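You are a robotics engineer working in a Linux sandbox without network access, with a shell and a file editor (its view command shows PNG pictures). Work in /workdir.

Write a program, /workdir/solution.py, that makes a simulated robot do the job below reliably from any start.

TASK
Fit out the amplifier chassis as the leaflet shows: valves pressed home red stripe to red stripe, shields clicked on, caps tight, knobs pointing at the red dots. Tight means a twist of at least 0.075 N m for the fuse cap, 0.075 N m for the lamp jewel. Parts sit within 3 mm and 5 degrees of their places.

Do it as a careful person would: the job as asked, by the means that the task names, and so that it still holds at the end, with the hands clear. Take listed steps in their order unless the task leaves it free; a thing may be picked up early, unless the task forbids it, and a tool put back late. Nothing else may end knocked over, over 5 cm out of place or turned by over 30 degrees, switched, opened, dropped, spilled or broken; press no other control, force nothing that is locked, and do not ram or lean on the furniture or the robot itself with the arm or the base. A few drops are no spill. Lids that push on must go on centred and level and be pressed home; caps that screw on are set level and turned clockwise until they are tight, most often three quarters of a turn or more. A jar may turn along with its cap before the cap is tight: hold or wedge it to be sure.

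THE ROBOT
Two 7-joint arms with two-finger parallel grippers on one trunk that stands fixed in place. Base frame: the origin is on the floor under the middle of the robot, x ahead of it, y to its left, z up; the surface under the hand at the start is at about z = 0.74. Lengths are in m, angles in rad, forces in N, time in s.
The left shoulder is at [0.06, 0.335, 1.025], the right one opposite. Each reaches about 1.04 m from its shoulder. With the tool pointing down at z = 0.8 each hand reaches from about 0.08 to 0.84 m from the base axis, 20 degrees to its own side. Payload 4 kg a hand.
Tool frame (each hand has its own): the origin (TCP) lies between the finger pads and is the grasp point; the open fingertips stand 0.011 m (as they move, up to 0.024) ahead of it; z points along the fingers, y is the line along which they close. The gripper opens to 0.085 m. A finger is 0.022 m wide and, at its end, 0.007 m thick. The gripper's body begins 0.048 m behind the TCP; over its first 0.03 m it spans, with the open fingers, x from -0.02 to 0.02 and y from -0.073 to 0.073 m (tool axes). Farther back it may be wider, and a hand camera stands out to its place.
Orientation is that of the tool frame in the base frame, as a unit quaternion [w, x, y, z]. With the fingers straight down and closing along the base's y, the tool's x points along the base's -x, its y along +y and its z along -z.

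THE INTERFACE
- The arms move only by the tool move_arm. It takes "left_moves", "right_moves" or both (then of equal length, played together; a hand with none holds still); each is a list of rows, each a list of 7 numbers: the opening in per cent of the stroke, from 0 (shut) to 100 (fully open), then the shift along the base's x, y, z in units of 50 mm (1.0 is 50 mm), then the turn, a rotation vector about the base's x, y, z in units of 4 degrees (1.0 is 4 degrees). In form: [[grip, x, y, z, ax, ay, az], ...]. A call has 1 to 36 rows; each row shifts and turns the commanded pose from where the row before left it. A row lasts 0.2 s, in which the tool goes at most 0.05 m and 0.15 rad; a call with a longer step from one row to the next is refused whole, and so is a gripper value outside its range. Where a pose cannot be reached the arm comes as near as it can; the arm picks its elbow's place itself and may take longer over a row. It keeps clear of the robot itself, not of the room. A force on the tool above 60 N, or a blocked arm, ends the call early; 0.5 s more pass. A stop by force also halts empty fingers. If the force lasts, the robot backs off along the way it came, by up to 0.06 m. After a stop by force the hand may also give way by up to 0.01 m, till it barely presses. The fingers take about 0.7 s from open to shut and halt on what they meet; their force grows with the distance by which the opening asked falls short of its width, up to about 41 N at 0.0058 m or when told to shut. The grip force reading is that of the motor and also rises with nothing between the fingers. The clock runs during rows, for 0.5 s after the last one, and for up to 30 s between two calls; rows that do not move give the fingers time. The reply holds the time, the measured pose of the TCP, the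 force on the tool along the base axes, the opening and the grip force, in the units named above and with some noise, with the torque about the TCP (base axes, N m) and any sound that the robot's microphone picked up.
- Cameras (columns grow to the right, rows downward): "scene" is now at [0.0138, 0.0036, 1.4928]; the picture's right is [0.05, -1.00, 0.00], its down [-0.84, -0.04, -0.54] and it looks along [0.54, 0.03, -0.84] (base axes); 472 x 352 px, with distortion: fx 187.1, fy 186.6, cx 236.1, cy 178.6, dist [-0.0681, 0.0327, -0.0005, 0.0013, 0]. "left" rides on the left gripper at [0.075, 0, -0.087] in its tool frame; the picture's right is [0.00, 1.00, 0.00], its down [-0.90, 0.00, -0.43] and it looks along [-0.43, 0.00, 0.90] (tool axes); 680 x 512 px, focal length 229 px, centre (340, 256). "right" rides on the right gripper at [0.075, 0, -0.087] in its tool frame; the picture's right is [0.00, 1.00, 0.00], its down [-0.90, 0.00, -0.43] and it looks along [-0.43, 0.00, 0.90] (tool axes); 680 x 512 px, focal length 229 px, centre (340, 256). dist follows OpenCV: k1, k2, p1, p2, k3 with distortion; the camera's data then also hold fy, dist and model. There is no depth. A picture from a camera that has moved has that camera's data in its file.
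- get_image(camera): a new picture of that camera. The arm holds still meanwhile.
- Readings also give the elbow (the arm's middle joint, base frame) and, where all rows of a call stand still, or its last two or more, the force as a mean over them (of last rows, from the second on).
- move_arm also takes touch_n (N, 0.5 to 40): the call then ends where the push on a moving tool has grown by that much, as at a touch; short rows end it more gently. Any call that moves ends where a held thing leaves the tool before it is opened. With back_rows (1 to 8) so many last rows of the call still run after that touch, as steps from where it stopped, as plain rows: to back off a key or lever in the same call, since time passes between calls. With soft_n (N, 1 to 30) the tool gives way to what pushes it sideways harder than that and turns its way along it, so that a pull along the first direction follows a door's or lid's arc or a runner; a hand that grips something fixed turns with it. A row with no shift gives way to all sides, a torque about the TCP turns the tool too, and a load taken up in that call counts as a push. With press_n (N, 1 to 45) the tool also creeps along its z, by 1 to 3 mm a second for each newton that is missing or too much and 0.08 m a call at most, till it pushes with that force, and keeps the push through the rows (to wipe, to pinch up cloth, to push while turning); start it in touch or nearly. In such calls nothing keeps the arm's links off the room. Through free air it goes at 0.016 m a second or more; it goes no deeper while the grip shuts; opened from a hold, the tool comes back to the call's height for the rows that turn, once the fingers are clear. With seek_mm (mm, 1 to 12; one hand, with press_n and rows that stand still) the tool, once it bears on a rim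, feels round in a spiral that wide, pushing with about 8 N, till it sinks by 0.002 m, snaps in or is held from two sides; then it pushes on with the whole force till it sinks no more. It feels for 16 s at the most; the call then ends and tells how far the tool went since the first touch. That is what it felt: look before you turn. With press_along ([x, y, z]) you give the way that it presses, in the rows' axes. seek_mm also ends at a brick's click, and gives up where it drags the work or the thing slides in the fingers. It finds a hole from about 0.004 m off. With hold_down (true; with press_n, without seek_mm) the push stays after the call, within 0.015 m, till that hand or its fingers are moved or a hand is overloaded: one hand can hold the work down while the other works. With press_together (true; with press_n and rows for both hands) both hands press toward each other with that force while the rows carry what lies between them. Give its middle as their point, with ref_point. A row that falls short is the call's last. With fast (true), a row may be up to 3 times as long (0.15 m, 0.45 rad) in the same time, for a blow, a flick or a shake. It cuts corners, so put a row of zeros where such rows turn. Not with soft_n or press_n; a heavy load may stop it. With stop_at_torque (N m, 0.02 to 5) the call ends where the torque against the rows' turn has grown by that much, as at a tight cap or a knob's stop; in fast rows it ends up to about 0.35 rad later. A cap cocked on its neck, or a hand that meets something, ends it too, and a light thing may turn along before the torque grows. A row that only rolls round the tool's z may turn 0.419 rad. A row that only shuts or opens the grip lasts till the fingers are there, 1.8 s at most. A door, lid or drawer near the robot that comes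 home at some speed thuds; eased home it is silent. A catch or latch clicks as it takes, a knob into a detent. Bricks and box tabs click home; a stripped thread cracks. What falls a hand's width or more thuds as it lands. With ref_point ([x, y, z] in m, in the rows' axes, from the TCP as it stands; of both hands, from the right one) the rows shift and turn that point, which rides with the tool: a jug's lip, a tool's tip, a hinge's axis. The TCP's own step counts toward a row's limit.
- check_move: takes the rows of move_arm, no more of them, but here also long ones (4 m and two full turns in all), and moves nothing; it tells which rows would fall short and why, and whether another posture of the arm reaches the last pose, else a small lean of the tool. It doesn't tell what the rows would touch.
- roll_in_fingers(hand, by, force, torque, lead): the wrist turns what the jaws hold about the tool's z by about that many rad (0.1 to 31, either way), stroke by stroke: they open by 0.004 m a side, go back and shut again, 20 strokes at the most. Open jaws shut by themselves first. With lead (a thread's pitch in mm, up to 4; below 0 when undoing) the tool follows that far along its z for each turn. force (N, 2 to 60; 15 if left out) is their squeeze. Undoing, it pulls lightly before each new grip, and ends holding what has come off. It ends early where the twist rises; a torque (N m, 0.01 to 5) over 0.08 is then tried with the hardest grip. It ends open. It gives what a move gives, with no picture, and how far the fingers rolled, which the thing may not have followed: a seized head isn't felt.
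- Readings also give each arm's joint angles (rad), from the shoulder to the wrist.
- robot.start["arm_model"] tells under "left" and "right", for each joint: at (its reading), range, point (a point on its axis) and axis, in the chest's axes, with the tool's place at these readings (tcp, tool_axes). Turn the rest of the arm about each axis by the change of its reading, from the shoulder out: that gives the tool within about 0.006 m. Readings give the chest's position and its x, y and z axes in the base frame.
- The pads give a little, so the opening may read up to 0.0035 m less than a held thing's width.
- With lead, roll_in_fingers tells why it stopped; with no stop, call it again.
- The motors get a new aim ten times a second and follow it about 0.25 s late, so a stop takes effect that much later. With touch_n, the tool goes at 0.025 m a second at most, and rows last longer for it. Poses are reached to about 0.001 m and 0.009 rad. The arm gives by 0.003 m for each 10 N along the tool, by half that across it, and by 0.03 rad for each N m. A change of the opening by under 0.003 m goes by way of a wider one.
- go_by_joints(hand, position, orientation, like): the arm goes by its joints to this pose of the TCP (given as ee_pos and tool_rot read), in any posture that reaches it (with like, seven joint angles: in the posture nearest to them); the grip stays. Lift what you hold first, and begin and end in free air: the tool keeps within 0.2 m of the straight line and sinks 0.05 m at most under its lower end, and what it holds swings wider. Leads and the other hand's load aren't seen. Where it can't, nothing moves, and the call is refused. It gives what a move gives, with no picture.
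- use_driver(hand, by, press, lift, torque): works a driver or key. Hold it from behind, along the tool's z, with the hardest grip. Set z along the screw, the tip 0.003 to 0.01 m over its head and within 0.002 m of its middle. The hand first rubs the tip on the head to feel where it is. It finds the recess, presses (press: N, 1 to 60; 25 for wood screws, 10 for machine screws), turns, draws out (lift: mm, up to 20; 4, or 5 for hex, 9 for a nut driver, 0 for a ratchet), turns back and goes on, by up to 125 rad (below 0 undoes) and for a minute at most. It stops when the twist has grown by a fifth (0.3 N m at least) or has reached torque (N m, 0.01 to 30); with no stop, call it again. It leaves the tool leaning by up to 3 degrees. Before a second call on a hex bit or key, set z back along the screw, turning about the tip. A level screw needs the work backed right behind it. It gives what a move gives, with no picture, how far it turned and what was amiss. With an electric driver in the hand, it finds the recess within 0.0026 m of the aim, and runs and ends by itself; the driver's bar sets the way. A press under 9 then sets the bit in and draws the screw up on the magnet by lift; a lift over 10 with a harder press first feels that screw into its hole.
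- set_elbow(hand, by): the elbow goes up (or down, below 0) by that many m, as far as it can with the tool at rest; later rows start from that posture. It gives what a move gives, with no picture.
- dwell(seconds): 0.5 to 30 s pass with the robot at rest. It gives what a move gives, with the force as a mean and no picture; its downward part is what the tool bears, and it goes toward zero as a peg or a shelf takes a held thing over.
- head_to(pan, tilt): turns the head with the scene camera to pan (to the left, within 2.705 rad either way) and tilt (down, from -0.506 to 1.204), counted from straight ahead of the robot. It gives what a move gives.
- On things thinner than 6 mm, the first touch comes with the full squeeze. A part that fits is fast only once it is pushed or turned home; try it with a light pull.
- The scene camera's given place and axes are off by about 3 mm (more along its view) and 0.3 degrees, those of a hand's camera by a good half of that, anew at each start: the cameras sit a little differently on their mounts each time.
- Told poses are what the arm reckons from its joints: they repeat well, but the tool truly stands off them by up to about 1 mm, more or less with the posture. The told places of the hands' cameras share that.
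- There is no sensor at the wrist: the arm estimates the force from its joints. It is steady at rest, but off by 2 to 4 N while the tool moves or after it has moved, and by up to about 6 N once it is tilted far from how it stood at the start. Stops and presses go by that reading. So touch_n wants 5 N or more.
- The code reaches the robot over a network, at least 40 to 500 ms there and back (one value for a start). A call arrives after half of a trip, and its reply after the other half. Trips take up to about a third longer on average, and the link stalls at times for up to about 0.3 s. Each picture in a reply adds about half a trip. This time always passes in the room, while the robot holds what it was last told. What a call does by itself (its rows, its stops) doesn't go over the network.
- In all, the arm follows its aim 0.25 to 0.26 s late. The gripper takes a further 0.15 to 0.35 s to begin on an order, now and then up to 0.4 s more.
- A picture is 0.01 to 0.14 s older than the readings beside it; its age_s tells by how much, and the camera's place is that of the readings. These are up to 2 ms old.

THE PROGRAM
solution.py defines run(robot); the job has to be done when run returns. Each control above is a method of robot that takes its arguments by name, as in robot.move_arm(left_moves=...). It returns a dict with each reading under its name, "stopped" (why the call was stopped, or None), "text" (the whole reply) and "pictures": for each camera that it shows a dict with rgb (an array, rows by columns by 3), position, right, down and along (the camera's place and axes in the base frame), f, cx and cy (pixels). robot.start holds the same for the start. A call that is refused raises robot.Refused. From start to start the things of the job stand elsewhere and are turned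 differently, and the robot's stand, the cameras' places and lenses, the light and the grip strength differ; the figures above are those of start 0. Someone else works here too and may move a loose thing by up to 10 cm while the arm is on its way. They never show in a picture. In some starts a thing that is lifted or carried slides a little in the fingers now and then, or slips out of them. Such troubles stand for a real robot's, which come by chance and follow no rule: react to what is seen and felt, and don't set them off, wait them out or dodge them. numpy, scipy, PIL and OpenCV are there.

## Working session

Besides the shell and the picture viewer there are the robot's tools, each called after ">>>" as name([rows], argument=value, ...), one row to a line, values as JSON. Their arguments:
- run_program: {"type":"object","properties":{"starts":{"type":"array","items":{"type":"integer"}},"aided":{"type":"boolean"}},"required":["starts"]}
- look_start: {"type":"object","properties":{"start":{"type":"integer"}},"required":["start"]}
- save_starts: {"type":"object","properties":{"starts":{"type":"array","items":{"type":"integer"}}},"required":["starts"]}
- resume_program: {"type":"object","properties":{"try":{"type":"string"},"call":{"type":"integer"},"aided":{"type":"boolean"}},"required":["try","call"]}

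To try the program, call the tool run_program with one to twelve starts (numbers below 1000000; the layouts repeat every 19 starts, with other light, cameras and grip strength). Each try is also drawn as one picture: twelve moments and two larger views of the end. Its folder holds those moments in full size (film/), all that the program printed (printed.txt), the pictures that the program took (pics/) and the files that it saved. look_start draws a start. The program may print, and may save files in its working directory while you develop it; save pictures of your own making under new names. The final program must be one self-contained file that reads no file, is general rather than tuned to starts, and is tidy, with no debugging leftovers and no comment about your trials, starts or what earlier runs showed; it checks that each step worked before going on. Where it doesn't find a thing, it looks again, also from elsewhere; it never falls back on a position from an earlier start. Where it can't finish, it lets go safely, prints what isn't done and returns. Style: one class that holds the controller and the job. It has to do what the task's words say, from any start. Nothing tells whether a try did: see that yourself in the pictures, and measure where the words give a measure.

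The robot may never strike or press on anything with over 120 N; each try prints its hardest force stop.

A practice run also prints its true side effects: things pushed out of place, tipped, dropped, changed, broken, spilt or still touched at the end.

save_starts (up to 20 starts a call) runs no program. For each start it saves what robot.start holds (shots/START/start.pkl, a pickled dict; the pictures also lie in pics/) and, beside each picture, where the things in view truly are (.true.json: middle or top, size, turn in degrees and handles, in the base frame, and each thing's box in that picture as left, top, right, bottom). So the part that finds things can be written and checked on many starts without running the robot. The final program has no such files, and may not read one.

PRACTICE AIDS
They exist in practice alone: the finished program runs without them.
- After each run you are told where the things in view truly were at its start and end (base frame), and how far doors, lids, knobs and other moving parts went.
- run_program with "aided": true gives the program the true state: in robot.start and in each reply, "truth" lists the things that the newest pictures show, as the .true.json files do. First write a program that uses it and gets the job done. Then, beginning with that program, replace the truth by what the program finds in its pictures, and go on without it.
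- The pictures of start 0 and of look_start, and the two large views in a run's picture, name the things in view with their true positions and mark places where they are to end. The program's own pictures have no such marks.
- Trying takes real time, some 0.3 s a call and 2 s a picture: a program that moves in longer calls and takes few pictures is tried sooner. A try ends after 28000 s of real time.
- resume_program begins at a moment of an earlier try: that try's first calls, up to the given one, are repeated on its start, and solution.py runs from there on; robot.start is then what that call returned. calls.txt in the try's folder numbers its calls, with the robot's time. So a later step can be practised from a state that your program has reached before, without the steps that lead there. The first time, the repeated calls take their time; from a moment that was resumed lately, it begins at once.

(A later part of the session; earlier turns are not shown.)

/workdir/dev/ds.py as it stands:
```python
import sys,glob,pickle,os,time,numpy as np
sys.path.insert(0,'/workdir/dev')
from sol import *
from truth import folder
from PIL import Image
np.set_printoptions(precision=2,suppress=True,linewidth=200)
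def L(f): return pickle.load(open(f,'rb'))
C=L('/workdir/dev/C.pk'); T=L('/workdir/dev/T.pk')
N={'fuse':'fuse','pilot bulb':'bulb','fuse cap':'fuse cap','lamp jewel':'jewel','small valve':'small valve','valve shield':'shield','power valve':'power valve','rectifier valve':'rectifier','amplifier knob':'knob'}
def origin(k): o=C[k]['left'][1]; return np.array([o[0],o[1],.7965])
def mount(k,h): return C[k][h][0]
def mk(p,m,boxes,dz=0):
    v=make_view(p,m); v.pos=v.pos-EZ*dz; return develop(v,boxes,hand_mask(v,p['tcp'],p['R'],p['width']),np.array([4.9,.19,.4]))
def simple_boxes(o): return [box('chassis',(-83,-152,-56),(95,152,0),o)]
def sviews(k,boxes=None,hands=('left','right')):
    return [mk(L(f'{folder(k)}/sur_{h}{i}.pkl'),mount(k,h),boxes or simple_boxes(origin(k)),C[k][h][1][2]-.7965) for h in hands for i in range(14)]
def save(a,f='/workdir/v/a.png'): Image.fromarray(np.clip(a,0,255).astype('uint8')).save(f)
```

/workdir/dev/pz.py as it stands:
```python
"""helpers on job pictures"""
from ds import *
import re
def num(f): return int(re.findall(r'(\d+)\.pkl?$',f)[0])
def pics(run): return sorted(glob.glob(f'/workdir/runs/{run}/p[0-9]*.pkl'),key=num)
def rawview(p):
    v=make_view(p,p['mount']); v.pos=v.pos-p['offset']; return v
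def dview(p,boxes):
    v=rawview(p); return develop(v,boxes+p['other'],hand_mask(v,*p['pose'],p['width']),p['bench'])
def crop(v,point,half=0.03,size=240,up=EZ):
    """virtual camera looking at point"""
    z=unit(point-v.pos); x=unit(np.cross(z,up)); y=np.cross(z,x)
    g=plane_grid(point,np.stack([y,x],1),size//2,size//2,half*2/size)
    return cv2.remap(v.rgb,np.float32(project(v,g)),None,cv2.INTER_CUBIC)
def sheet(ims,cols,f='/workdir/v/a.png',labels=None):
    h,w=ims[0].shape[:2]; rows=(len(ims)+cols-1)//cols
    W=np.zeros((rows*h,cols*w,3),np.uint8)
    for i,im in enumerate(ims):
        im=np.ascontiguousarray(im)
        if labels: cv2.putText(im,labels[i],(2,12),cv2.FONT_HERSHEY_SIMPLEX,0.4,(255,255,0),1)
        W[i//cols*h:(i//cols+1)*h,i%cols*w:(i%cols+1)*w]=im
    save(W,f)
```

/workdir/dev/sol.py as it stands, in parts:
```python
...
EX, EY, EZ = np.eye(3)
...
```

>>> run_program(starts=[1,7,8,10,12,13,17,18], aided=true)

```text
start 1: the program ran to its end; ended at 1575 s after 822 calls; force stops 0; side effects: none; picture: runs/016_start1/film.png
truly, at the start (base frame, m): fuse middle [0.413, 0.322, 0.76], turned -96.0 degrees; pilot bulb middle [0.356, 0.273, 0.753], turned 149.0 degrees; fuse cap middle [0.437, -0.18, 0.749], turned 176.0 degrees; lamp jewel middle [0.348, -0.042, 0.751], turned -131.0 degrees; small valve middle [0.524, 0.259, 0.782], turned -131.0 degrees; small valve middle [0.449, 0.412, 0.769], turned 25.0 degrees; small valve middle [0.418, 0.206, 0.75], turned 145.0 degrees; valve shield middle [0.612, -0.19, 0.773], turned 95.0 degrees; valve shield middle [0.664, -0.244, 0.773], turned 19.0 degrees; valve shield middle [0.555, -0.158, 0.773], turned -92.0 degrees; power valve middle [0.658, 0.307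, 0.781], turned -53.0 degrees; power valve middle [0.582, 0.253, 0.787], turned -151.0 degrees; rectifier valve middle [0.53, 0.311, 0.794], turned -71.0 degrees; amplifier knob middle [0.401, -0.08, 0.748], turned -18.0 degrees; amplifier knob middle [0.552, -0.259, 0.748], turned -167.0 degrees; amplifier knob middle [0.351, -0.089, 0.748], turned -44.0 degrees
truly, at the end (base frame, m): fuse cap middle [0.457, -0.072, 0.823], turned 143.0 degrees; lamp jewel middle [0.457, -0.022, 0.818], turned -133.0 degrees; small valve middle [0.515, 0.13, 0.83], turned -90.0 degrees; small valve middle [0.515, 0.174, 0.83], turned -92.0 degrees; small valve middle [0.517, 0.097, 0.829], turned 101.0 degrees; valve shield middle [0.612, -0.19, 0.773], turned 95.0 degrees; valve shield middle [0.664, -0.244, 0.773], turned 19.0 degrees; valve shield middle [0.555, -0.158, 0.773], turned -92.0 degrees; power valve middle [0.658, 0.307, 0.781], turned -53.0 degrees; power valve middle [0.582, 0.253, 0.787], turned -151.0 degrees; rectifier valve middle [0.529, 0.311, 0.794], turned -71.0 degrees; amplifier knob middle [0.401, -0.08, 0.748], turned -18.0 degrees; amplifier knob middle [0.552, -0.259, 0.748], turned -167.0 degrees; amplifier knob middle [0.351, -0.089, 0.748], turned -44.0 degrees; amplifier knob middle [0.374, -0.24, 0.748], turned -148.0 degrees; machine head middle [0.423, -0.649, 0.746], turned -100.0 degrees
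not done: small valve, shield, power valve, rectifier, knob

start 7: the program ran to its end; ended at 1012 s after 666 calls; force stops 0; side effects: none; picture: runs/016_start7/film.png
truly, at the start (base frame, m): fuse middle [0.34, 0.26, 0.76], turned -92.0 degrees; pilot bulb middle [0.539, 0.338, 0.745], turned 97.0 degrees; fuse cap middle [0.287, -0.153, 0.749], turned 112.0 degrees; lamp jewel middle [0.65, -0.3, 0.751], turned -8.0 degrees; small valve middle [0.455, 0.204, 0.782], turned -127.0 degrees; small valve middle [0.399, 0.258, 0.782], turned -32.0 degrees; small valve middle [0.397, 0.206, 0.782], turned -72.0 degrees; valve shield middle [0.554, -0.205, 0.773], turned -96.0 degrees; valve shield middle [0.525, -0.288, 0.773], turned 108.0 degrees; valve shield middle [0.508, -0.19, 0.773], turned -92.0 degrees; power valve middle [0.665, 0.295, 0.781], turned -53.0 degrees; power valve middle [0.513, 0.202, 0.787], turned -147.0 degrees; rectifier valve middle [0.48, 0.325, 0.757], turned 113.0 degrees; amplifier knob middle [0.325, -0.083, 0.748], turned -67.0 degrees; amplifier knob middle [0.476, -0.254, 0.748], turned -18.0 degrees; amplifier knob middle [0.383, -0.206, 0.748], turned -75.0 degrees
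truly, at the end (base frame, m): fuse middle [0.34, 0.26, 0.76], turned -92.0 degrees; pilot bulb middle [0.353, 0.104, 0.745], turned 0.0 degrees; fuse cap middle [0.287, -0.153, 0.749], turned 112.0 degrees; lamp jewel middle [0.65, -0.3, 0.751], turned -8.0 degrees; small valve middle [0.455, 0.204, 0.782], turned -127.0 degrees; small valve middle [0.399, 0.258, 0.782], turned -32.0 degrees; small valve middle [0.397, 0.206, 0.782], turned -72.0 degrees; valve shield middle [0.554, -0.205, 0.773], turned -96.0 degrees; valve shield middle [0.525, -0.288, 0.773], turned 108.0 degrees; valve shield middle [0.508, -0.19, 0.773], turned -92.0 degrees; power valve middle [0.665, 0.295, 0.781], turned -53.0 degrees; power valve middle [0.513, 0.202, 0.787], turned -147.0 degrees; rectifier valve middle [0.479, 0.325, 0.757], turned 112.0 degrees; amplifier knob middle [0.325, -0.083, 0.748], turned -67.0 degrees; amplifier knob middle [0.476, -0.254, 0.748], turned -18.0 degrees; amplifier knob middle [0.383, -0.206, 0.748], turned -75.0 degrees
not done: bulb, fuse, jewel, fuse cap, small valve, shield, power valve, rectifier, knob

start 8: the program ran to its end; ended at 1527 s after 811 calls; force stops 0; side effects: none; picture: runs/016_start8/film.png
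truly, at the start (base frame, m): fuse middle [0.325, 0.216, 0.76], turned -90.0 degrees; pilot bulb middle [0.262, -0.056, 0.753], turned -112.0 degrees; fuse cap middle [0.269, -0.28, 0.749], turned -83.0 degrees; lamp jewel middle [0.236, -0.143, 0.751], turned 154.0 degrees; small valve middle [0.442, 0.164, 0.782], turned -125.0 degrees; small valve middle [0.31, 0.295, 0.751], turned -156.0 degrees; small valve middle [0.384, 0.164, 0.782], turned -70.0 degrees; valve shield middle [0.516, -0.259, 0.773], turned 171.0 degrees; valve shield middle [0.501, -0.319, 0.773], turned -57.0 degrees; valve shield middle [0.464, -0.263, 0.773], turned -95.0 degrees; power valve middle [0.625, 0.238, 0.781], turned 155.0 degrees; power valve middle [0.5, 0.164, 0.787], turned -145.0 degrees; rectifier valve middle [0.442, 0.216, 0.794], turned -65.0 degrees; amplifier knob middle [0.298, -0.161, 0.748], turned -78.0 degrees; amplifier knob middle [0.446, -0.329, 0.748], turned 49.0 degrees; amplifier knob middle [0.329, -0.251, 0.748], turned -90.0 degrees
truly, at the end (base frame, m): fuse cap middle [0.357, -0.172, 0.823], turned 14.0 degrees; lamp jewel middle [0.357, -0.122, 0.818], turned -121.0 degrees; valve shield middle [0.415, 0.03, 0.83], turned -18.0 degrees; valve shield middle [0.415, -0.015, 0.83], turned -17.0 degrees; valve shield middle [0.415, 0.075, 0.83], turned 15.0 degrees; power valve middle [0.415, -0.068, 0.838], turned -90.0 degrees; power valve middle [0.415, -0.118, 0.838], turned -94.0 degrees; rectifier valve middle [0.415, -0.172, 0.845], turned -90.0 degrees; amplifier knob middle [0.357, 0.068, 0.807], turned -89.0 degrees; amplifier knob middle [0.357, -0.07, 0.807], turned -90.0 degrees; amplifier knob middle [0.357, 0.022, 0.807],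 turned -90.0 degrees; amplifier knob middle [0.357, -0.024, 0.807], turned -90.0 degrees; machine head middle [0.323, -0.678, 0.746], turned -82.0 degrees; tuning button middle [0.277, -0.618, 0.744], turned -75.0 degrees; tuning button middle [0.276, -0.556, 0.744], turned -90.0 degrees; pedalboard middle [0.491, 0.534, 0.779], turned -90.0 degrees
all parts are fitted

start 10: the program ran to its end; ended at 1676 s after 920 calls; force stops 0; side effects: none; picture: runs/016_start10/film.png
truly, at the start (base frame, m): fuse middle [0.425, 0.266, 0.76], turned -90.0 degrees; pilot bulb middle [0.37, -0.126, 0.753], turned -5.0 degrees; fuse cap middle [0.405, -0.141, 0.749], turned 2.0 degrees; lamp jewel middle [0.344, 0.092, 0.751], turned 53.0 degrees; small valve middle [0.542, 0.214, 0.782], turned -125.0 degrees; small valve middle [0.45, 0.313, 0.769], turned 72.0 degrees; small valve middle [0.411, 0.136, 0.75], turned -4.0 degrees; valve shield middle [0.66, -0.237, 0.773], turned -91.0 degrees; valve shield middle [0.707, -0.26, 0.773], turned -81.0 degrees; valve shield middle [0.583, -0.222, 0.773], turned -103.0 degrees; power valve middle [0.606, 0.324, 0.781], turned 153.0 degrees; power valve middle [0.6, 0.214, 0.787], turned -145.0 degrees; rectifier valve middle [0.542, 0.266, 0.794], turned -65.0 degrees; amplifier knob middle [0.473, -0.23, 0.748], turned -121.0 degrees; amplifier knob middle [0.522, -0.306, 0.748], turned 138.0 degrees; amplifier knob middle [0.426, -0.25, 0.748], turned -118.0 degrees
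truly, at the end (base frame, m): fuse cap middle [0.457, -0.122, 0.823], turned -160.0 degrees; lamp jewel middle [0.457, -0.072, 0.818], turned -95.0 degrees; small valve middle [0.515, 0.079, 0.83], turned -91.0 degrees; small valve middle [0.515, 0.035, 0.831], turned -91.0 degrees; valve shield middle [0.515, 0.08, 0.83], turned 78.0 degrees; valve shield middle [0.515, 0.125, 0.83], turned -11.0 degrees; valve shield middle [0.515, 0.035, 0.83], turned 116.0 degrees; power valve middle [0.515, -0.068, 0.838], turned -90.0 degrees; power valve middle [0.515, -0.019, 0.838], turned -90.0 degrees; rectifier valve middle [0.515, -0.122, 0.845], turned -90.0 degrees; amplifier knob middle [0.457, 0.072, 0.807], turned -90.0 degrees; amplifier knob middle [0.457, -0.02, 0.807], turned -90.0 degrees; amplifier knob middle [0.457, 0.118, 0.807], turned -89.0 degrees; amplifier knob middle [0.457, 0.026, 0.807], turned -89.0 degrees; tuning button middle [0.377, -0.568, 0.744], turned -75.0 degrees; machine head middle [0.423, -0.628, 0.746], turned -82.0 degrees
all parts are fitted

start 12: the program ran to its end; ended at 1496 s after 877 calls; force stops 0; side effects: none; picture: runs/016_start12/film.png
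truly, at the start (base frame, m): fuse middle [0.375, 0.166, 0.76], turned -90.0 degrees; pilot bulb middle [0.341, -0.052, 0.753], turned -163.0 degrees; fuse cap middle [0.288, -0.18, 0.749], turned 111.0 degrees; lamp jewel middle [0.474, -0.365, 0.751], turned 151.0 degrees; small valve middle [0.499, 0.072, 0.776], turned 99.0 degrees; small valve middle [0.434, 0.166, 0.782], turned -30.0 degrees; small valve middle [0.399, 0.072, 0.776], turned 42.0 degrees; valve shield middle [0.553, -0.321, 0.773], turned -93.0 degrees; valve shield middle [0.682, -0.366, 0.773], turned -88.0 degrees; valve shield middle [0.507, -0.302, 0.773], turned -96.0 degrees; power valve middle [0.654, 0.185, 0.781], turned -106.0 degrees; power valve middle [0.55, 0.114, 0.787], turned -145.0 degrees; rectifier valve middle [0.492, 0.166, 0.794], turned -65.0 degrees; amplifier knob middle [0.328, -0.295, 0.748], turned -60.0 degrees; amplifier knob middle [0.336, -0.366, 0.748], turned 57.0 degrees; amplifier knob middle [0.332, -0.191, 0.748], turned 140.0 degrees
truly, at the end (base frame, m): fuse cap middle [0.407, -0.222, 0.823], turned 67.0 degrees; lamp jewel middle [0.407, -0.172, 0.818], turned 169.0 degrees; valve shield middle [0.465, -0.065, 0.83], turned 46.0 degrees; valve shield middle [0.465, 0.025, 0.83], turned 112.0 degrees; valve shield middle [0.465, -0.02, 0.83], turned -66.0 degrees; power valve middle [0.465, -0.118, 0.838], turned -91.0 degrees; power valve middle [0.466, -0.168, 0.838], turned -89.0 degrees; rectifier valve middle [0.465, -0.222, 0.845], turned -92.0 degrees; amplifier knob middle [0.407, 0.018, 0.807], turned -90.0 degrees; amplifier knob middle [0.407, -0.074, 0.807], turned -87.0 degrees; amplifier knob middle [0.407, -0.028, 0.807],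 turned -88.0 degrees; amplifier knob middle [0.407, -0.12, 0.807], turned -90.0 degrees; tuning button middle [0.326, -0.606, 0.744], turned -90.0 degrees; tuning button middle [0.327, -0.668, 0.744], turned -75.0 degrees; tuning button middle [0.327, -0.545, 0.744], turned -102.0 degrees; machine head middle [0.373, -0.728, 0.746], turned -82.0 degrees
all parts are fitted

start 13: the program ran to its end; ended at 1458 s after 895 calls; force stops 0; side effects: none; picture: runs/016_start13/film.png
truly, at the start (base frame, m): fuse middle [0.379, 0.263, 0.76], turned -89.0 degrees; pilot bulb middle [0.509, 0.311, 0.745], turned 101.0 degrees; fuse cap middle [0.395, -0.149, 0.749], turned -39.0 degrees; lamp jewel middle [0.373, -0.079, 0.751], turned 160.0 degrees; small valve middle [0.497, 0.214, 0.782], turned -124.0 degrees; small valve middle [0.504, 0.34, 0.75], turned -125.0 degrees; small valve middle [0.439, 0.212, 0.782], turned -69.0 degrees; valve shield middle [0.639, -0.246, 0.773], turned -86.0 degrees; valve shield middle [0.572, -0.259, 0.773], turned -43.0 degrees; valve shield middle [0.553, -0.195, 0.773], turned 88.0 degrees; power valve middle [0.685, 0.271, 0.781], turned 99.0 degrees; power valve middle [0.555, 0.215, 0.787], turned -144.0 degrees; rectifier valve middle [0.496, 0.266, 0.794], turned -64.0 degrees; amplifier knob middle [0.4, -0.204, 0.748], turned -99.0 degrees; amplifier knob middle [0.411, -0.253, 0.748], turned -139.0 degrees; amplifier knob middle [0.485, -0.22, 0.748], turned -46.0 degrees
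truly, at the end (base frame, m): fuse cap middle [0.457, -0.122, 0.823], turned -41.0 degrees; lamp jewel middle [0.457, -0.072, 0.818], turned -44.0 degrees; valve shield middle [0.515, 0.125, 0.83], turned -137.0 degrees; valve shield middle [0.515, 0.08, 0.83], turned 92.0 degrees; valve shield middle [0.515, 0.035, 0.83], turned -141.0 degrees; power valve middle [0.515, -0.018, 0.838], turned -90.0 degrees; power valve middle [0.516, -0.068, 0.838], turned -90.0 degrees; rectifier valve middle [0.515, -0.122, 0.845], turned -90.0 degrees; amplifier knob middle [0.457, 0.026, 0.807], turned -90.0 degrees; amplifier knob middle [0.457, 0.118, 0.807], turned -90.0 degrees; amplifier knob middle [0.457, -0.02, 0.807], turned -89.0 degrees; amplifier knob middle [0.457, 0.072, 0.807], turned -91.0 degrees; tuning button middle [0.377, -0.567, 0.744], turned -75.0 degrees; machine head middle [0.423, -0.628, 0.746], turned -82.0 degrees; machine head middle [0.423, -0.699, 0.746], turned -100.0 degrees; tuning button middle [0.376, -0.506, 0.744], turned -90.0 degrees
all parts are fitted

start 17: the program ran to its end; ended at 1692 s after 928 calls; force stops 0; side effects: none; picture: runs/016_start17/film.png
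truly, at the start (base frame, m): fuse middle [0.525, 0.266, 0.76], turned -90.0 degrees; pilot bulb middle [0.518, 0.178, 0.753], turned 67.0 degrees; fuse cap middle [0.519, -0.182, 0.749], turned 70.0 degrees; lamp jewel middle [0.715, -0.314, 0.751], turned 96.0 degrees; small valve middle [0.642, 0.214, 0.782], turned -125.0 degrees; small valve middle [0.613, 0.328, 0.769], turned -47.0 degrees; small valve middle [0.55, 0.172, 0.776], turned -170.0 degrees; valve shield middle [0.709, -0.253, 0.773], turned -89.0 degrees; valve shield middle [0.771, -0.307, 0.773], turned 159.0 degrees; valve shield middle [0.698, -0.207, 0.773], turned -103.0 degrees; power valve middle [0.794, 0.253, 0.781], turned -67.0 degrees; power valve middle [0.7, 0.214, 0.787], turned -145.0 degrees; rectifier valve middle [0.642, 0.266, 0.794], turned -65.0 degrees; amplifier knob middle [0.629, -0.212, 0.748], turned -58.0 degrees; amplifier knob middle [0.564, -0.248, 0.748], turned 5.0 degrees; amplifier knob middle [0.614, -0.271, 0.748], turned -80.0 degrees
truly, at the end (base frame, m): fuse cap middle [0.557, -0.122, 0.823], turned 148.0 degrees; lamp jewel middle [0.557, -0.072, 0.818], turned -179.0 degrees; small valve middle [0.615, 0.08, 0.83], turned -91.0 degrees; small valve middle [0.615, 0.125, 0.83], turned -90.0 degrees; small valve middle [0.616, 0.035, 0.831], turned -88.0 degrees; valve shield middle [0.615, 0.035, 0.83], turned -18.0 degrees; valve shield middle [0.615, 0.08, 0.83], turned 8.0 degrees; valve shield middle [0.615, 0.125, 0.83], turned 68.0 degrees; power valve middle [0.615, -0.069, 0.838], turned -90.0 degrees; power valve middle [0.616, -0.018, 0.838], turned -90.0 degrees; rectifier valve middle [0.615, -0.122, 0.845], turned -90.0 degrees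; amplifier knob middle [0.557, -0.02, 0.807], turned -90.0 degrees; amplifier knob middle [0.557, 0.072, 0.807], turned -90.0 degrees; amplifier knob middle [0.557, 0.026, 0.807], turned -90.0 degrees; amplifier knob middle [0.557, 0.118, 0.807], turned -91.0 degrees; tuning button middle [0.477, -0.568, 0.744], turned -75.0 degrees
all parts are fitted

start 18: the program ran to its end; ended at 1416 s after 845 calls; force stops 0; side effects: none; picture: runs/016_start18/film.png
truly, at the start (base frame, m): fuse middle [0.57, 0.218, 0.76], turned -88.0 degrees; pilot bulb middle [0.55, -0.134, 0.753], turned 70.0 degrees; fuse cap middle [0.51, -0.226, 0.749], turned -95.0 degrees; lamp jewel middle [0.545, -0.167, 0.751], turned -179.0 degrees; small valve middle [0.689, 0.171, 0.782], turned -123.0 degrees; small valve middle [0.629, 0.22, 0.782], turned -28.0 degrees; small valve middle [0.631, 0.168, 0.782], turned -68.0 degrees; valve shield middle [0.834, -0.326, 0.773], turned -177.0 degrees; valve shield middle [0.782, -0.325, 0.773], turned 80.0 degrees; valve shield middle [0.738, -0.272, 0.773], turned 100.0 degrees; power valve middle [0.814, 0.277, 0.781], turned 23.0 degrees; power valve middle [0.747, 0.173, 0.787], turned -143.0 degrees; rectifier valve middle [0.686, 0.223, 0.794], turned -63.0 degrees; amplifier knob middle [0.649, -0.292, 0.748], turned -28.0 degrees; amplifier knob middle [0.729, -0.336, 0.748], turned 89.0 degrees; amplifier knob middle [0.613, -0.244, 0.748], turned -31.0 degrees
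truly, at the end (base frame, m): fuse cap middle [0.607, -0.172, 0.823], turned 14.0 degrees; lamp jewel middle [0.607, -0.122, 0.818], turned -57.0 degrees; valve shield middle [0.665, 0.075, 0.83], turned -80.0 degrees; valve shield middle [0.665, 0.03, 0.83], turned -180.0 degrees; valve shield middle [0.665, -0.015, 0.83], turned 20.0 degrees; power valve middle [0.665, -0.069, 0.838], turned -91.0 degrees; power valve middle [0.665, -0.118, 0.838], turned -89.0 degrees; rectifier valve middle [0.666, -0.173, 0.845], turned -90.0 degrees; amplifier knob middle [0.607, -0.024, 0.807], turned -90.0 degrees; amplifier knob middle [0.607, 0.068, 0.807], turned -90.0 degrees; amplifier knob middle [0.607, 0.022, 0.807], turned -91.0 degrees; amplifier knob middle [0.607, -0.07, 0.807], turned -90.0 degrees; tuning button middle [0.527, -0.618, 0.744], turned -75.0 degrees; tuning button middle [0.526, -0.556, 0.744], turned -90.0 degrees; tuning button middle [0.527, -0.495, 0.744], turned -102.0 degrees; machine head middle [0.573, -0.678, 0.746], turned -82.0 degrees
all parts are fitted
```

```bash
cd /workdir/runs; for s in 8 10 12 13 17 18; do echo == $s; grep -E '!!|SLIP|END|unwind|noway|short|REFUSED|push|check the|> .*(thud|crack)' 016_start$s/log.txt | cut -c1-220 | head -24; done
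```

```text
== 8
1212#642   unwind right [-1.408, 0.51, -0.934, 1.669, 0.44, 1.187, 2.117]
1527#811 !! all parts are fitted
1527#811 END cpu 59.01 real 1128.81 MB 266
== 10
717#375 push left [-82 177 -28] [-17.5   0.  -43.6] [-49.6 -52.2   0. ]
783#411 push right [-93 177 -28] [  0.  -17.5 -39.9] [-46.2 -55.2   0. ]
791#413   unwind left [-1.326, 0.461, -0.782, 1.667, 0.346, 1.159, 2.201]
927#487   unwind left [-1.515, 0.618, -1.178, 1.663, 0.597, 1.271, 1.962]
1200#641   unwind right [-1.292, 0.435, -0.717, 1.684, 0.311, 1.133, 2.236]
1675#920 !! all parts are fitted
1675#920 END cpu 60.37 real 1260.37 MB 269
== 12
4#2   unwind right [-1.47, 0.571, -1.066, 1.662, 0.525, 1.23, 2.028]
232#168 !! fuse: the fuse is not plain to see
955#542   noway right [ 217 -265   50] [ -0.1  -0.  -60.1] -> [  0 125 151] [ 0.3 -0.  80. ] no route [458.1 140.3]
955#542 !! shield: no way there
1496#877 !! all parts are fitted
1496#877 END cpu 71.85 real 1189.43 MB 264
== 13
80#64   unwind left [-1.45, 0.55, -1.025, 1.665, 0.496, 1.216, 2.056]
172#137 push left [-28 317 -29] [-0.  17.5 67.3] [22.1 -9.3  0. ]
229#172 push left [-20 315 -27] [ -17.5   -0.  -107.4] [22.9 -7.2  0. ]
273#207 push left [  3 304 -29] [ 0.  17.5 96.4] [71.6  8.   0. ]
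348#253 !! bulb: the fingers missed the bulb
1458#895 !! all parts are fitted
1458#895 END cpu 77.85 real 1183.83 MB 270
== 17
1422#745 !! knob: the knob is not plain to see
1433#754 !! knob: the knob is not plain to see
1451#765 !! knob: the knob is not there
1468#776 !! knob: the knob is not plain to see
1487#787 !! knob: the knob is not plain to see
1497#796 !! knob: the knob is not plain to see
1508#805 !! knob: the knob is not plain to see
1692#928 !! all parts are fitted
1692#928 END cpu 70.16 real 1291.93 MB 272
== 18
4#2   unwind right [-1.415, 0.515, -0.944, 1.667, 0.445, 1.19, 2.11]
10#7   check left hand would fall short: row 1, 2 (row 1: joint 4 at its end (1 is at the shoulder); short by 0.008 m and 0.0 rad; no clear posture reaches the last pose from here; it does with the tool turned by [-0.192
10#8   check left hand would fall short: row 4, 5, 6, 7, 8, 9, 10, 11, 12, 13, 14, 15, 16, 17, 18, 19, 20, 21, 22, 23, 24, 25, 26, 27 (row 4: joint 7 at its end (1 is at the shoulder); short by 0.002 m and 0.157 rad; no 
10#8   noway left [-20   0  90] [0. 0. 0.] -> [-18 -70  90] [0. 0. 0.] route [71.2  0. ]
10#9   check left hand would fall short: row 2, 3, 4 (row 2: joint 4 at its end (1 is at the shoulder); short by 0.001 m and 0.105 rad; no clear posture reaches the last pose from here; it does with the tool turned by [0
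10#10   check left hand would fall short: row 4, 5, 6, 7, 8, 9, 10, 11, 12, 13, 14, 15, 16, 17, 18, 19, 20, 21, 22, 23, 24, 25, 26, 27, 28 (row 4: joint 7 at its end (1 is at the shoulder); short by 0.002 m and 0.227 rad
10#10   noway left [-20   0  90] [0. 0. 0.] -> [-20  -1  90] [25.  0.  0.] route [ 1.2 25. ]
692#397   unwind left [-1.445, 0.534, -1.0, 1.67, 0.475, 1.201, 2.08]
1266#745 !! knob: the knob is not plain to see
1416#845 !! all parts are fitted
1416#845 END cpu 54.24 real 1106.19 MB 268
```

```bash
cd /workdir/runs; head -70 016_start7/log.txt | cut -c1-260
```

```text
24#20 calibrated left 6 [ 1.7 -1.   1.2 -1.2 -2.3 -2.7] [465.7   0.6 796.8] 0.05
70#62 survey left 14 [np.int64(204), -320] [-38 232 -46]
70#62    rectifier[ 15 325 -38]90/1.03 small valve[ -9 204 -14]0/1.00 power valve[201 295 -15]0/0.98 power valve[ 48 202  -9]0/0.97 small valve[-67 206 -14]0/0.97 small valve[-65 258 -14]0/0.90 fuse[-125  260  -36]0/0.81 bulb[ 74 338 -51]77/0.76 fuse[-86 388 -
82#64   unwind left [-1.365, 0.49, -0.86, 1.658, 0.398, 1.18, 2.155]
84#65   unwound left [-0.958, 0.363, -0.23, 1.677, 0.089, 1.114, 2.449]
106#83 calibrated right 6 [ 2.  -1.8 -2.9 -2.2 -0.6 -2.2] [466.5  -0.2 796.2] 0.03
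152#125 survey right 14 [np.int64(204), np.int64(-218)] [-38 232 -46]
152#125    thumb nut[  39 -350  -51]0/1.10 thumb nut[ -17 -350  -51]0/1.08 thumb nut[  95 -350  -51]0/1.06 thumb nut[ -73 -350  -51]0/1.01 jewel[ 185 -300  -45]0/0.96 shield[  42 -190  -23]0/0.95 fuse cap[-178 -153  -47]0/0.92 knob[  10 -253  -48]0/0.89 shield
180#137 !! bulb: the bulb is not there
206#148 !! bulb: the bulb is not there
219#157 unclear right bulb@[-147 -394  -49] tilt 66 tr 0.62
219#157 !! bulb: the bulb is not plain to see
232#168 unclear left bulb@[-44 391 -52] tilt 90 tr 0.54
232#168 !! bulb: the bulb is not plain to see
252#180 !! bulb: the bulb is not there
269#191 unclear left bulb@[-44 391 -52] tilt 90 tr 0.51
269#191 !! bulb: the bulb is not plain to see
282#200 unclear left bulb@[-45 391 -48] tilt 93 tr 0.54
282#200 !! bulb: the bulb is not plain to see
342#243 survey left 14 [np.int64(204), np.int64(-218)] [-38 230 -46]
342#243    rectifier[ 14 325 -38]90/1.06 small valve[-67 206 -14]0/1.02 small valve[-65 258 -14]0/1.00 power valve[201 295 -15]0/1.00 small valve[ -9 204 -14]0/0.99 power valve[ 49 202  -9]0/0.99 fuse[-125  260  -36]0/0.82 bulb[ 75 338 -51]78/0.68 bulb[-44 390
404#287 survey right 14 [np.int64(204), np.int64(-216)] [-38 230 -46]
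404#287    thumb nut[ -17 -350  -51]0/1.03 thumb nut[  95 -350  -51]0/1.01 thumb nut[  39 -350  -51]0/0.99 thumb nut[ -73 -350  -51]0/0.99 knob[ -83 -205  -48]0/0.93 jewel[ 185 -300  -45]0/0.93 shield[  89 -205  -23]0/0.91 fuse cap[-178 -152  -47]0/0.91 knob[-
414#289   unwind right [-0.206, 0.426, 0.831, 1.709, -0.34, 1.157, 2.875]
417#290   unwound right [-0.949, 0.36, -0.222, 1.682, 0.087, 1.108, 2.449]
435#300 seen left bulb@[ 74 338 -52] tilt 90 tr 0.80 |err [ 0.6  0.3 -0.3] ttilt 88 sg inf was 0.68
435#300 grasp left slant 90 lay 11.37 [  -0.   -0. -165.]
440#304   glimpse 0.62 bulb@[ 74 338 -52] tilt 90 tr 0.77 |err [ 0.7  0.2 -0.3] ttilt 88
447#308 !! bulb: the fingers missed the bulb
460#318 seen left bulb@[ 74 337 -51] tilt 81 tr 0.79 |err [ 1.1 -0.3  0.1] ttilt 88 sg inf was 0.80
460#318 grasp left slant 90 lay 10.02 [   2.5   -8.3 -163.5]
467#322   glimpse 0.69 bulb@[ 74 337 -52] tilt 80 tr 0.80 |err [ 1.1 -0.3 -0. ] ttilt 88
473#325 !! bulb: the fingers missed the bulb
488#335 unclear left bulb@[-44 391 -47] tilt 88 tr 0.50
488#335 !! bulb: the bulb is not plain to see
492#337   unwind left [-1.428, 0.525, -0.969, 1.662, 0.457, 1.199, 2.101]
495#338   unwound left [-0.956, 0.363, -0.23, 1.677, 0.093, 1.115, 2.445]
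508#347 unclear right bulb@[-148 -395  -49] tilt 70 tr 0.51
508#347 !! bulb: the bulb is not plain to see
527#358 seen left bulb@[ 75 338 -52] tilt 90 tr 0.64 |err [ 1.2  0.2 -0.3] ttilt 88 sg inf was 0.64
527#358 grasp left slant 90 lay 11.70 [  -0.     0.  -165.7]
534#362   glimpse 0.56 bulb@[ 74 338 -52] tilt 90 tr 0.69 |err [ 1.2  0.4 -0.3] ttilt 88
539#365 !! bulb: the fingers missed the bulb
553#375 unclear left bulb@[-44 390 -52] tilt 90 tr 0.54
553#375 !! bulb: the bulb is not plain to see
573#386 !! bulb: the bulb is not there
586#397 !! bulb: the bulb is not there
636#439 survey left 14 [np.int64(206), np.int64(-216)] [-38 232 -46]
636#439    rectifier[ 14 325 -38]90/1.04 small valve[-10 204 -14]0/1.03 small valve[-67 206 -14]0/1.02 power valve[ 48 202  -9]0/1.01 power valve[201 295 -15]0/1.00 small valve[-66 258 -14]0/0.99 fuse[-125  260  -36]0/0.78 bulb[ 74 338 -51]76/0.77 thumb nut[-1
694#483 survey right 14 [np.int64(206), np.int64(-216)] [-38 232 -46]
694#483    thumb nut[  39 -350  -51]0/1.05 thumb nut[ -17 -350  -51]0/1.04 thumb nut[ -73 -350  -51]0/1.03 thumb nut[  95 -350  -51]0/1.01 knob[  10 -254  -48]0/0.97 jewel[ 185 -299  -45]0/0.93 fuse cap[-178 -152  -47]0/0.93 shield[  42 -190  -23]0/0.91 knob[ 
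723#494 seen left bulb@[ 74 337 -51] tilt 84 tr 0.82 |err [0.9 0.  0.3] ttilt 88 sg inf was 0.77
723#494 grasp left slant 90 lay 10.20 [  11.2   -2.7 -163.9]
731#498   glimpse 0.69 bulb@[ 74 337 -51] tilt 82 tr 0.82 |err [ 1.  -0.   0.1] ttilt 88
736#501   shut 9.70 32.60 off [-0.8  0.2 -0.5] F [-1.0, 0.5, 0.8]
739#502 on left lay 7.86 [  -0.    -0.2 -180. ]
747#505   down bulb@[-146   -1  -51] tilt 90 tr 1.00 above 1.86
755#509   unwind left [-1.368, 0.48, -0.855, 1.676, 0.391, 1.162, 2.164]
757#510   unwound left [-0.962, 0.365, -0.237, 1.676, 0.096, 1.117, 2.438]
767#519 seen right bulb@[-147   -1  -51] tilt 82 tr 0.89 |err [0.1 1.1 0.5] ttilt 88 sg inf was 1.00
767#519 grasp right slant 90 pass 6.23 [-0.1 -8.5 -0.6]
777#523 !! bulb: the bulb seems to have been moved
801#535 !! bulb: the bulb is not there
822#553 search [-147   -1  -51] bulb@[-107   57  -50] tilt 81 tr 0.83 |err [0.3 0.  2. ] ttilt 88 bulb@[ -2 -62  20] tilt 72 tr 0.65
835#562 seen left bulb@[-107   59  -52] tilt 90 tr 0.92 |err [ 0.7  1.2 -0.3] ttilt 88 sg inf was 0.83
835#562 push left [-103   38  -28] [  0.  -17.5  42.5] [-32.5  35.4   0. ]
878#588 search [-148   71   15] bulb@[-163   96  -50] tilt 74 tr 0.79 |err [0.7 0.4 1.1] ttilt 88 bulb@[ -2 -62  20] tilt 72 tr 0.65
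907#600 seen right bulb@[-163   96  -51] tilt 75 tr 0.77 |err [1.2 1.1 0.8] ttilt 88 sg inf was 0.79
907#600 grasp right slant 45 insert 7.25 [-30.2   0.8 -91.5]
912#604   glimpse 0.61 bulb@[-163   97  -50] tilt 72 tr 0.78 |err [1.1 1.2 1.5] ttilt 88
```

```bash
cd /workdir/runs; tail -n +71 016_start7/log.txt | cut -c1-200; echo; grep -n -A70 'push left' 016_start1/log.txt | cut -c1-200 | head -90
```

```text
918#607   shut 9.70 33.10 off [0.4 0.8 0.3] F [2.6, -3.1, 1.1]
920#608 on right insert 3.78 [ 28.9  34.4 -40. ]
926#611   hover bulb@[-58 -72  36] tilt 0 tr 0.78 |err [0.5 0.3 0.9] ttilt 18 marks 8 [-0.2 -0.   0. ]
928#613   touch [-0.1  0.3 10.3] False [-1.7, -1.2, 4.9]
928#614   > move_arm {'press_n': 10, 'seek_mm': 3} stopped in row 6 (right hand): the held thing left the tool; the commanded pose is now the measured one ['the right tool went since the first touch: 
934#616   SLIP at [-54 -75  19]
934#616 !! bulb: the bulb slipped out
960#635 search [-54 -75  19] bulb@[  71 -166   -8] tilt 66 tr 0.65
976#644 !! bulb: the bulb is not there
989#653 !! bulb: the bulb is not there
1007#664 unclear left bulb@[-85 390 -52] tilt 90 tr 0.61
1007#664 !! bulb: the bulb is not plain to see
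1012#666 !! not done: bulb, fuse, jewel, fuse cap, small valve, shield, power valve, rectifier, knob
1012#666 END cpu 91.84 real 773.70 MB 268
```

```bash
cd /workdir/runs; grep -n 'small valve' 016_start1/log.txt | head -3 | cut -c1-150; awk 'NR>=40' 016_start1/log.txt | cut -c1-210 | head -130
```

```text
3:119#65    rectifier[ 14 261  -2]0/1.09 power valve[ 67 204  -9]0/1.06 power valve[144 257 -15]0/1.03 bulb[-159  223  -43]0/1.00 small valve[-66 362 
45:616#282 seen left small valve@[-66 361 -27] tilt 0 tr 0.96 mark -64.9 |err [ 0.1 -1.5  0. ] ttilt 0 merr 0.1 sg 0.71 was 0.99
47:624#286   glimpse 0.72 small valve@[-66 362 -27] tilt 0 tr 0.96 mark -64.5 |err [ 0.1 -1.3  0. ] ttilt 0 merr 0.5
512#256   hover fuse cap@[ -58 -122   53] tilt 0 tr 1.03 |err [-0.1 -0.1 -0.2] ttilt 0 marks 5 [-0.  -0.3  0. ]
516#258   touch [-0.   0.7  2.6] False [-1.5, -0.2, -2.0]
518#259   press [0.1 0.5 2.5] False [-2.9, -1.3, 5.0]
518#260   > roll_in_fingers {'by': 14, 'force': 15, 'lead': 1.0, 'torque': 0.1} the twist at the wrist rose to the torque asked for ['fingers rolled: 12.252', 'strokes: 6']
589#270 check fuse cap@[ -57 -121   26] tilt 0 tr 0.91 |err [ 0.9 -0.1  0. ] ttilt 0 sg inf off [0.6 0.8 0. ] other 0.05 [0.3 0.1 0.9] 3.24 True
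616#282 seen left small valve@[-66 361 -27] tilt 0 tr 0.96 mark -64.9 |err [ 0.1 -1.5  0. ] ttilt 0 merr 0.1 sg 0.71 was 0.99
616#282 grasp left slant 0 insert 0.15 [  0.   0. 140.]
624#286   glimpse 0.72 small valve@[-66 362 -27] tilt 0 tr 0.96 mark -64.5 |err [ 0.1 -1.3  0. ] ttilt 0 merr 0.5
632#290   shut 20.70 25.60 off [-0.1 -0.6  0.5] F [-0.6, 0.2, 1.6]
635#291 on left insert 0.15 [ 0.1 -0.2 20. ]
641#294   load small valve@[  0 125  52] tilt 0 tr 0.96 mark -180.0 |err [-1.3 -0.7 -1. ] ttilt 1 merr 0.0 turned 9.18 sg 1.51
641#294   hover small valve@[  0 125  52] tilt 0 tr 0.96 mark -170.8 |err [-1.3 -0.7 -1. ] ttilt 1 merr 9.2 marks 7 [ 0.2 -0.1  0. ]
647#297   touch [-0.2  0.7  5. ] False [0.0, 1.7, -0.3]
647#298   > move_arm {'press_n': 16}  ['heard: snap']
649#298   press [ 0.1  0.4 -0.1] True [-4.6, 2.4, 15.2]
665#308 check small valve@[  1 125  33] tilt 0 tr 0.78 mark 171.1 |err [ 0.2 -0.9  0. ] ttilt 2 merr 1.1 sg 0.95 off [1. 0. 0.] other 0.03 [0.2 0.  0.5] 6.02 True
682#317 check small valve@[  2 125  33] tilt 0 tr 0.80 mark 172.0 |err [ 1.2 -0.7  0. ] ttilt 2 merr 2.0 sg 0.74 off [2.  0.2 0. ] other 0.11 [-0.8 -0.3  0.9] 10.11 True
682#317 grasp left slant 0 insert 0.15 [ 0.  0. 10.]
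688#321   glimpse 0.57 small valve@[  0 125  35] tilt 5 tr 0.82 mark 172.0 |err [-0.3 -0.9  1. ] ttilt 2 merr 2.0
696#325   shut 21.30 25.90 off [ 0.1 -0.4 -0.5] F [-1.4, 0.9, 1.0]
715#336 check small valve@[  0 124  33] tilt 0 tr 0.76 mark 177.8 |err [ 0.6 -0.5  0. ] ttilt 1 merr -0.2 sg 0.90 off [ 0.4 -0.6  0. ] other -0.01 [ 0.6 -1.2  1.5] 2.39 True
739#345 seen left small valve@[  9 209 -14] tilt 0 tr 0.98 mark 139.7 |err [ 0.4 -0.8  0. ] ttilt 0 merr 0.7 sg 0.73 was 0.83
739#345 grasp left slant 0 insert 1.19 [   0.    0. -100.]
745#349   glimpse 0.77 small valve@[  9 209 -14] tilt 0 tr 0.99 mark 139.9 |err [ 0.4 -0.8  0. ] ttilt 0 merr 0.9
752#352   shut 20.70 26.20 off [-0.1 -0.1 -0.1] F [0.0, 0.7, 0.8]
754#353 on left insert 0.34 [  0.1   0.  -60. ]
759#356   load small valve@[-1 80 53] tilt 0 tr 0.99 mark -179.7 |err [ 0.6 -0.8 -0.7] ttilt 0 merr 0.3 turned -5.38 sg 3.27
759#356   hover small valve@[-1 80 53] tilt 0 tr 0.99 mark -179.7 |err [ 0.6 -0.8 -0.7] ttilt 0 merr 0.3 marks 4 [0.1 0.1 0. ]
763#358   touch [0.1 0.2 4.8] False [-0.5, 0.3, -1.5]
763#359   > move_arm {'press_n': 16}  ['heard: snap']
765#359   press [ 0.6 -0.1 -0.3] True [-3.5, 3.8, 16.2]
784#369 check small valve@[ 1 80 33] tilt 0 tr 0.81 mark -178.8 |err [ 0.8 -1.3  0. ] ttilt 1 merr 1.2 sg 1.14 off [ 0.6 -0.4  0. ] other 0.03 [ 0.9 -0.2 -1.9] 1.16 True
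801#378 seen left small valve@[-95 159 -46] tilt 90 tr 0.80 mark 144.7 |err [1.9 1.7 0.7] ttilt 90 sg 0.77 was 0.76
801#378 grasp right slant 90 pass 8.69 [ -11.6  -16.3 -125.3]
817#384   glimpse 0.73 small valve@[-95 158 -46] tilt 90 tr 0.85 mark 144.3 |err [1.9 1.2 0.7] ttilt 90
824#387   shut 20.70 25.40 off [-0.  -0.2  1. ] F [-1.9, -2.0, -1.7]
826#388 on right pass 3.60 
844#399   in air [ 44.6  11.1 -85.9] small valve@[-130  -49   53] tilt 43 tr 0.61 mark -96.2 |err [0.5 0.3 0.9] ttilt 135 moved [-0.5 -1.   0.2]
844#399 grasp left slant 0 insert 1.06 [-43.   -1.2 141.6]
850#403   glimpse 0.50 small valve@[-130  -48   54] tilt 44 tr 0.61 mark -95.8 |err [0.3 0.7 1.6] ttilt 135
857#406   shut 20.70 26.00 off [ 0.8 -0.5 -0.3] F [1.9, 1.8, -1.8]
865#410   unwind right [-1.304, 0.449, -0.738, 1.669, 0.325, 1.148, 2.224]
867#411   unwound right [-0.96, 0.361, -0.236, 1.681, 0.094, 1.112, 2.442]
867#411 on left insert 0.43 [ 0.2 -0.1 60. ]
873#414   load small valve@[-1 35 53] tilt 0 tr 0.61 mark -179.8 |err [-0.5 -0.   1.5] ttilt 179 turned 8.28 sg 5.44
873#414   hover small valve@[-1 35 53] tilt 0 tr 0.61 mark -179.8 |err [-0.5 -0.   1.5] ttilt 179 marks 6 [ 0. -0.  0.]
879#417   touch [-0.1 -0.5  2.9] False [1.8, 1.2, -0.3]
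881#418   press [-0.3 -0.2  2.3] False [-1.6, 3.6, 15.2]
881#419   > move_arm {'press_n': 16, 'seek_mm': 3}  ['the left tool went since the first touch: [-0.0007, 0.0036, -0.0002]']
898#419   seek [-1.   3.3  2.1] False [8.7, -4.6, 6.9]
905#423   touch [0.9 1.8 2. ] False [0.4, 2.2, 0.7]
908#424   press [1.1 1.9 1.5] False [-3.5, 4.9, 16.0]
908#425   > move_arm {'press_n': 16, 'seek_mm': 3}  ['the left tool went since the first touch: [-0.0004, 0.0037, -0.0003]']
925#425   seek [0.6 5.5 1.1] False [7.8, -1.9, 7.7]
941#435 check small valve@[ 1 45 36] tilt 23 tr 0.63 mark 174.2 |err [-0.8 -3.3  3.2] ttilt 141 sg 3.80 off [ 0.8 20.7 -0. ] other 0.31 [0.9 9.6 2.2] 22.70 False
954#444 check small valve@[ 2 39 36] tilt 9 tr 0.37 mark -121.6 |err [ 0.4 -9.2  3.5] ttilt 141 sg 3.76 off [6.7 4.  2.2] other 0.10 [2.2 3.7 2.5] 8.90 False
989#463 search [ 0 35 62]
1052#505 survey left 14 [np.int64(210), np.int64(-212)] [-18 238 -46]
1052#505    rectifier[ 14 261  -2]0/1.10 power valve[ 67 203  -9]0/1.07 power valve[144 257 -15]0/1.06 bulb[-35 410 -52]90/0.63 thumb nut[-123  384  -48]65/0.58 shield[198 402 -27]84/0.57 bulb[-221  289  -52]90
1129#551 survey right 14 [np.int64(210), np.int64(-212)] [-18 238 -46]
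1129#551    thumb nut[  38 -350  -51]0/1.21 thumb nut[  94 -350  -51]0/1.18 thumb nut[ -18 -349  -51]0/1.16 thumb nut[ -74 -349  -51]0/1.11 shield[  96 -239  -23]0/1.04 shield[ 149 -293  -23]0/1.03 shield[  39 
1204#596 survey left 14 [np.int64(210), np.int64(-212)] [-18 238 -46]
1204#596    rectifier[ 14 261  -2]0/1.15 power valve[ 68 204  -9]0/1.05 power valve[144 257 -15]0/1.04 bulb[-35 410 -52]90/0.63 shield[198 402 -27]84/0.57 shield[215 384  15]171/0.57 bulb[-221  289  -52]90/0.56
1213#598   unwind left [-0.215, 0.422, 0.82, 1.703, -0.332, 1.168, 2.871]
1216#599   unwound left [-0.942, 0.36, -0.209, 1.682, 0.08, 1.107, 2.456]
1274#641 survey right 14 [np.int64(210), np.int64(-212)] [-18 238 -46]
1274#641    thumb nut[  38 -350  -51]0/1.21 thumb nut[ -18 -349  -51]0/1.13 thumb nut[  95 -350  -51]0/1.12 thumb nut[ -74 -350  -51]0/1.10 shield[ 149 -294  -23]0/1.05 shield[  40 -207  -23]0/1.03 shield[  96 
1343#685 survey left 14 [np.int64(210), np.int64(-212)] [-18 238 -46]
1343#685    power valve[143 257 -15]0/1.04 rectifier[ 14 261  -2]0/1.04 power valve[ 67 203  -9]0/1.04 bulb[-35 410 -52]90/0.63 shield[198 402 -27]84/0.57 shield[215 384  15]171/0.57 thumb nut[-127  377  -48]90
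1418#730 survey right 14 [np.int64(210), np.int64(-212)] [-18 238 -46]
1418#730    thumb nut[  38 -350  -51]0/1.22 thumb nut[ -18 -350  -51]0/1.19 thumb nut[  94 -350  -51]0/1.17 thumb nut[ -74 -349  -51]0/1.14 shield[  97 -239  -23]0/1.03 shield[ 149 -294  -23]0/1.03 shield[  39 
1482#774 survey left 14 [np.int64(210), np.int64(-212)] [-18 238 -46]
1482#774    rectifier[ 14 261  -2]0/1.14 power valve[ 67 203  -9]0/1.04 power valve[144 257 -15]0/1.01 bulb[-35 410 -52]90/0.63 knob[232 380  33]87/0.58 shield[198 402 -27]84/0.57 bulb[-221  289  -52]90/0.56
1493#776   unwind left [1.702, -0.456, 2.274, 1.709, 0.374, 1.157, 2.21]
1501#777   unwound left [-0.946, 0.36, -0.222, 1.682, 0.093, 1.108, 2.447]
1562#819 survey right 14 [np.int64(210), np.int64(-212)] [-18 238 -46]
1562#819    thumb nut[  39 -350  -51]0/1.22 thumb nut[ -17 -349  -51]0/1.17 thumb nut[  95 -350  -51]0/1.16 thumb nut[ -73 -349  -51]0/1.08 shield[ 150 -293  -23]0/0.99 shield[  97 -240  -23]0/0.99 shield[  40 
1571#821   unwind right [-0.208, 0.426, 0.833, 1.712, -0.342, 1.157, 2.882]
1575#822   unwound right [-0.953, 0.36, -0.225, 1.684, 0.093, 1.107, 2.443]
1575#822 !! not done: small valve, shield, power valve, rectifier, knob
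1575#822 END cpu 78.40 real 1128.94 MB 269
```

```bash
cd /workdir/dev; export OMP_NUM_THREADS=1 OPENBLAS_NUM_THREADS=1; cat >> pz.py <<'E'
TN={'fuse':'fuse','pilot bulb':'bulb','fuse cap':'fuse cap','lamp jewel':'jewel','small valve':'small valve','valve shield':'shield','power valve':'power valve','rectifier valve':'rectifier','amplifier knob':'knob'}
def shots(run,a,b,name,pick=lambda t:True,half=0.045,size=220,up=EX):
    ims,lab=[],[]
    for f in pics(run):
        if a<=num(f)<=b:
            p=L(f); T=[t for t in p['truth'] or [] if TN.get(t['name'])==name and pick(t)]
            if T:
                v=rawview(p); t=min(T,key=lambda t:np.linalg.norm(t['centre']-v.pos)); ims.append(crop(v,np.array(t['centre']),half,size,up)); lab.append(f"{run[4:]} {num(f)} t{t['tilt']} d{np.linalg.norm(t['centre']-v.pos):.2f}")
    return ims,lab
E
cat > q8.py <<'E'
from pz import *
I,Lb=[],[]
for run,a,b in (('016_start1',370,404),('016_start8',330,470),('016_start10',360,470),('016_start13',500,640)):
    i,l=shots(run,a,b,'small valve',lambda t:t['tilt']>30); i,l=zip(*[(x,y) for x,y in zip(i,l) if float(y[-4:])<.2][:7]); I+=i; Lb+=l
sheet(I,7,labels=Lb)
E
python3 q8.py; grep -E 'small valve' ../runs/016_start{8,10,13}/log.txt | grep -E 'ttilt (8|9|4)[0-9]' | cut -c9-190
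```

```text
016_start8/log.txt:736#381 seen right small valve@[-105  345  -46] tilt 90 tr 0.82 mark None |err [ 0.1 -1.5 -0.3] ttilt 90 sg inf was 0.86
016_start8/log.txt:746#385   glimpse 0.70 small valve@[-105  345  -46] tilt 90 tr 0.88 mark None |err [ 0.1 -1.5 -0.3] ttilt 90
016_start8/log.txt:773#401   in air [44.5 11.1 94.1] small valve@[-130   49  101] tilt 45 tr 0.79 mark 64.9 |err [-0.4 -4.  -3.5] ttilt 45 moved [-0.3 -2.3 -2.8]
016_start8/log.txt:781#405   glimpse 0.76 small valve@[-130   49  101] tilt 45 tr 0.81 mark 69.0 |err [-0.4 -4.2 -3.3] ttilt 45
016_start10/log.txt:717#375 seen left small valve@[-104  138  -46] tilt 90 tr 0.85 mark None |err [1.6 1.2 0.7] ttilt 90 sg inf was 0.85
016_start10/log.txt:765#402 search [-86 189  16] small valve@[-104  137  -46] tilt 90 tr 0.86 mark None |err [2.  1.7 0.7] ttilt 90
016_start10/log.txt:783#411 seen left small valve@[-104  136  -46] tilt 90 tr 0.87 mark None |err [ 1.9 -0.1  0.7] ttilt 90 sg inf was 0.86
016_start10/log.txt:843#441 search [-150  125   16] small valve@[-130   86  -46] tilt 90 tr 0.79 mark None |err [0.7 0.3 0.7] ttilt 90
016_start10/log.txt:864#453 seen right small valve@[-130   86  -46] tilt 90 tr 0.84 mark None |err [ 1.2 -0.2  0.7] ttilt 90 sg inf was 0.79
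016_start10/log.txt:876#459   glimpse 0.72 small valve@[-130   85  -46] tilt 90 tr 0.89 mark None |err [ 1.2 -0.4  0.7] ttilt 90
016_start10/log.txt:903#475   in air [-44.6  11.1  85.9] small valve@[-128    2   53] tilt 45 tr 0.82 mark -35.3 |err [ 0.9  1.9 -1. ] ttilt 45 moved [ 0.5  1.1 -1.2]
016_start10/log.txt:912#479   glimpse 0.79 small valve@[-128    2   53] tilt 45 tr 0.84 mark -35.0 |err [ 1.9  1.9 -1. ] ttilt 45
016_start13/log.txt:863#501 seen left small valve@[-11 340 -46] tilt 90 tr 0.88 mark 54.1 |err [0.1 0.5 0.7] ttilt 90 sg 1.24 was 0.81
016_start13/log.txt:869#505   glimpse 0.67 small valve@[-11 340 -46] tilt 90 tr 0.87 mark 54.1 |err [-0.1  0.7  0.7] ttilt 90
```

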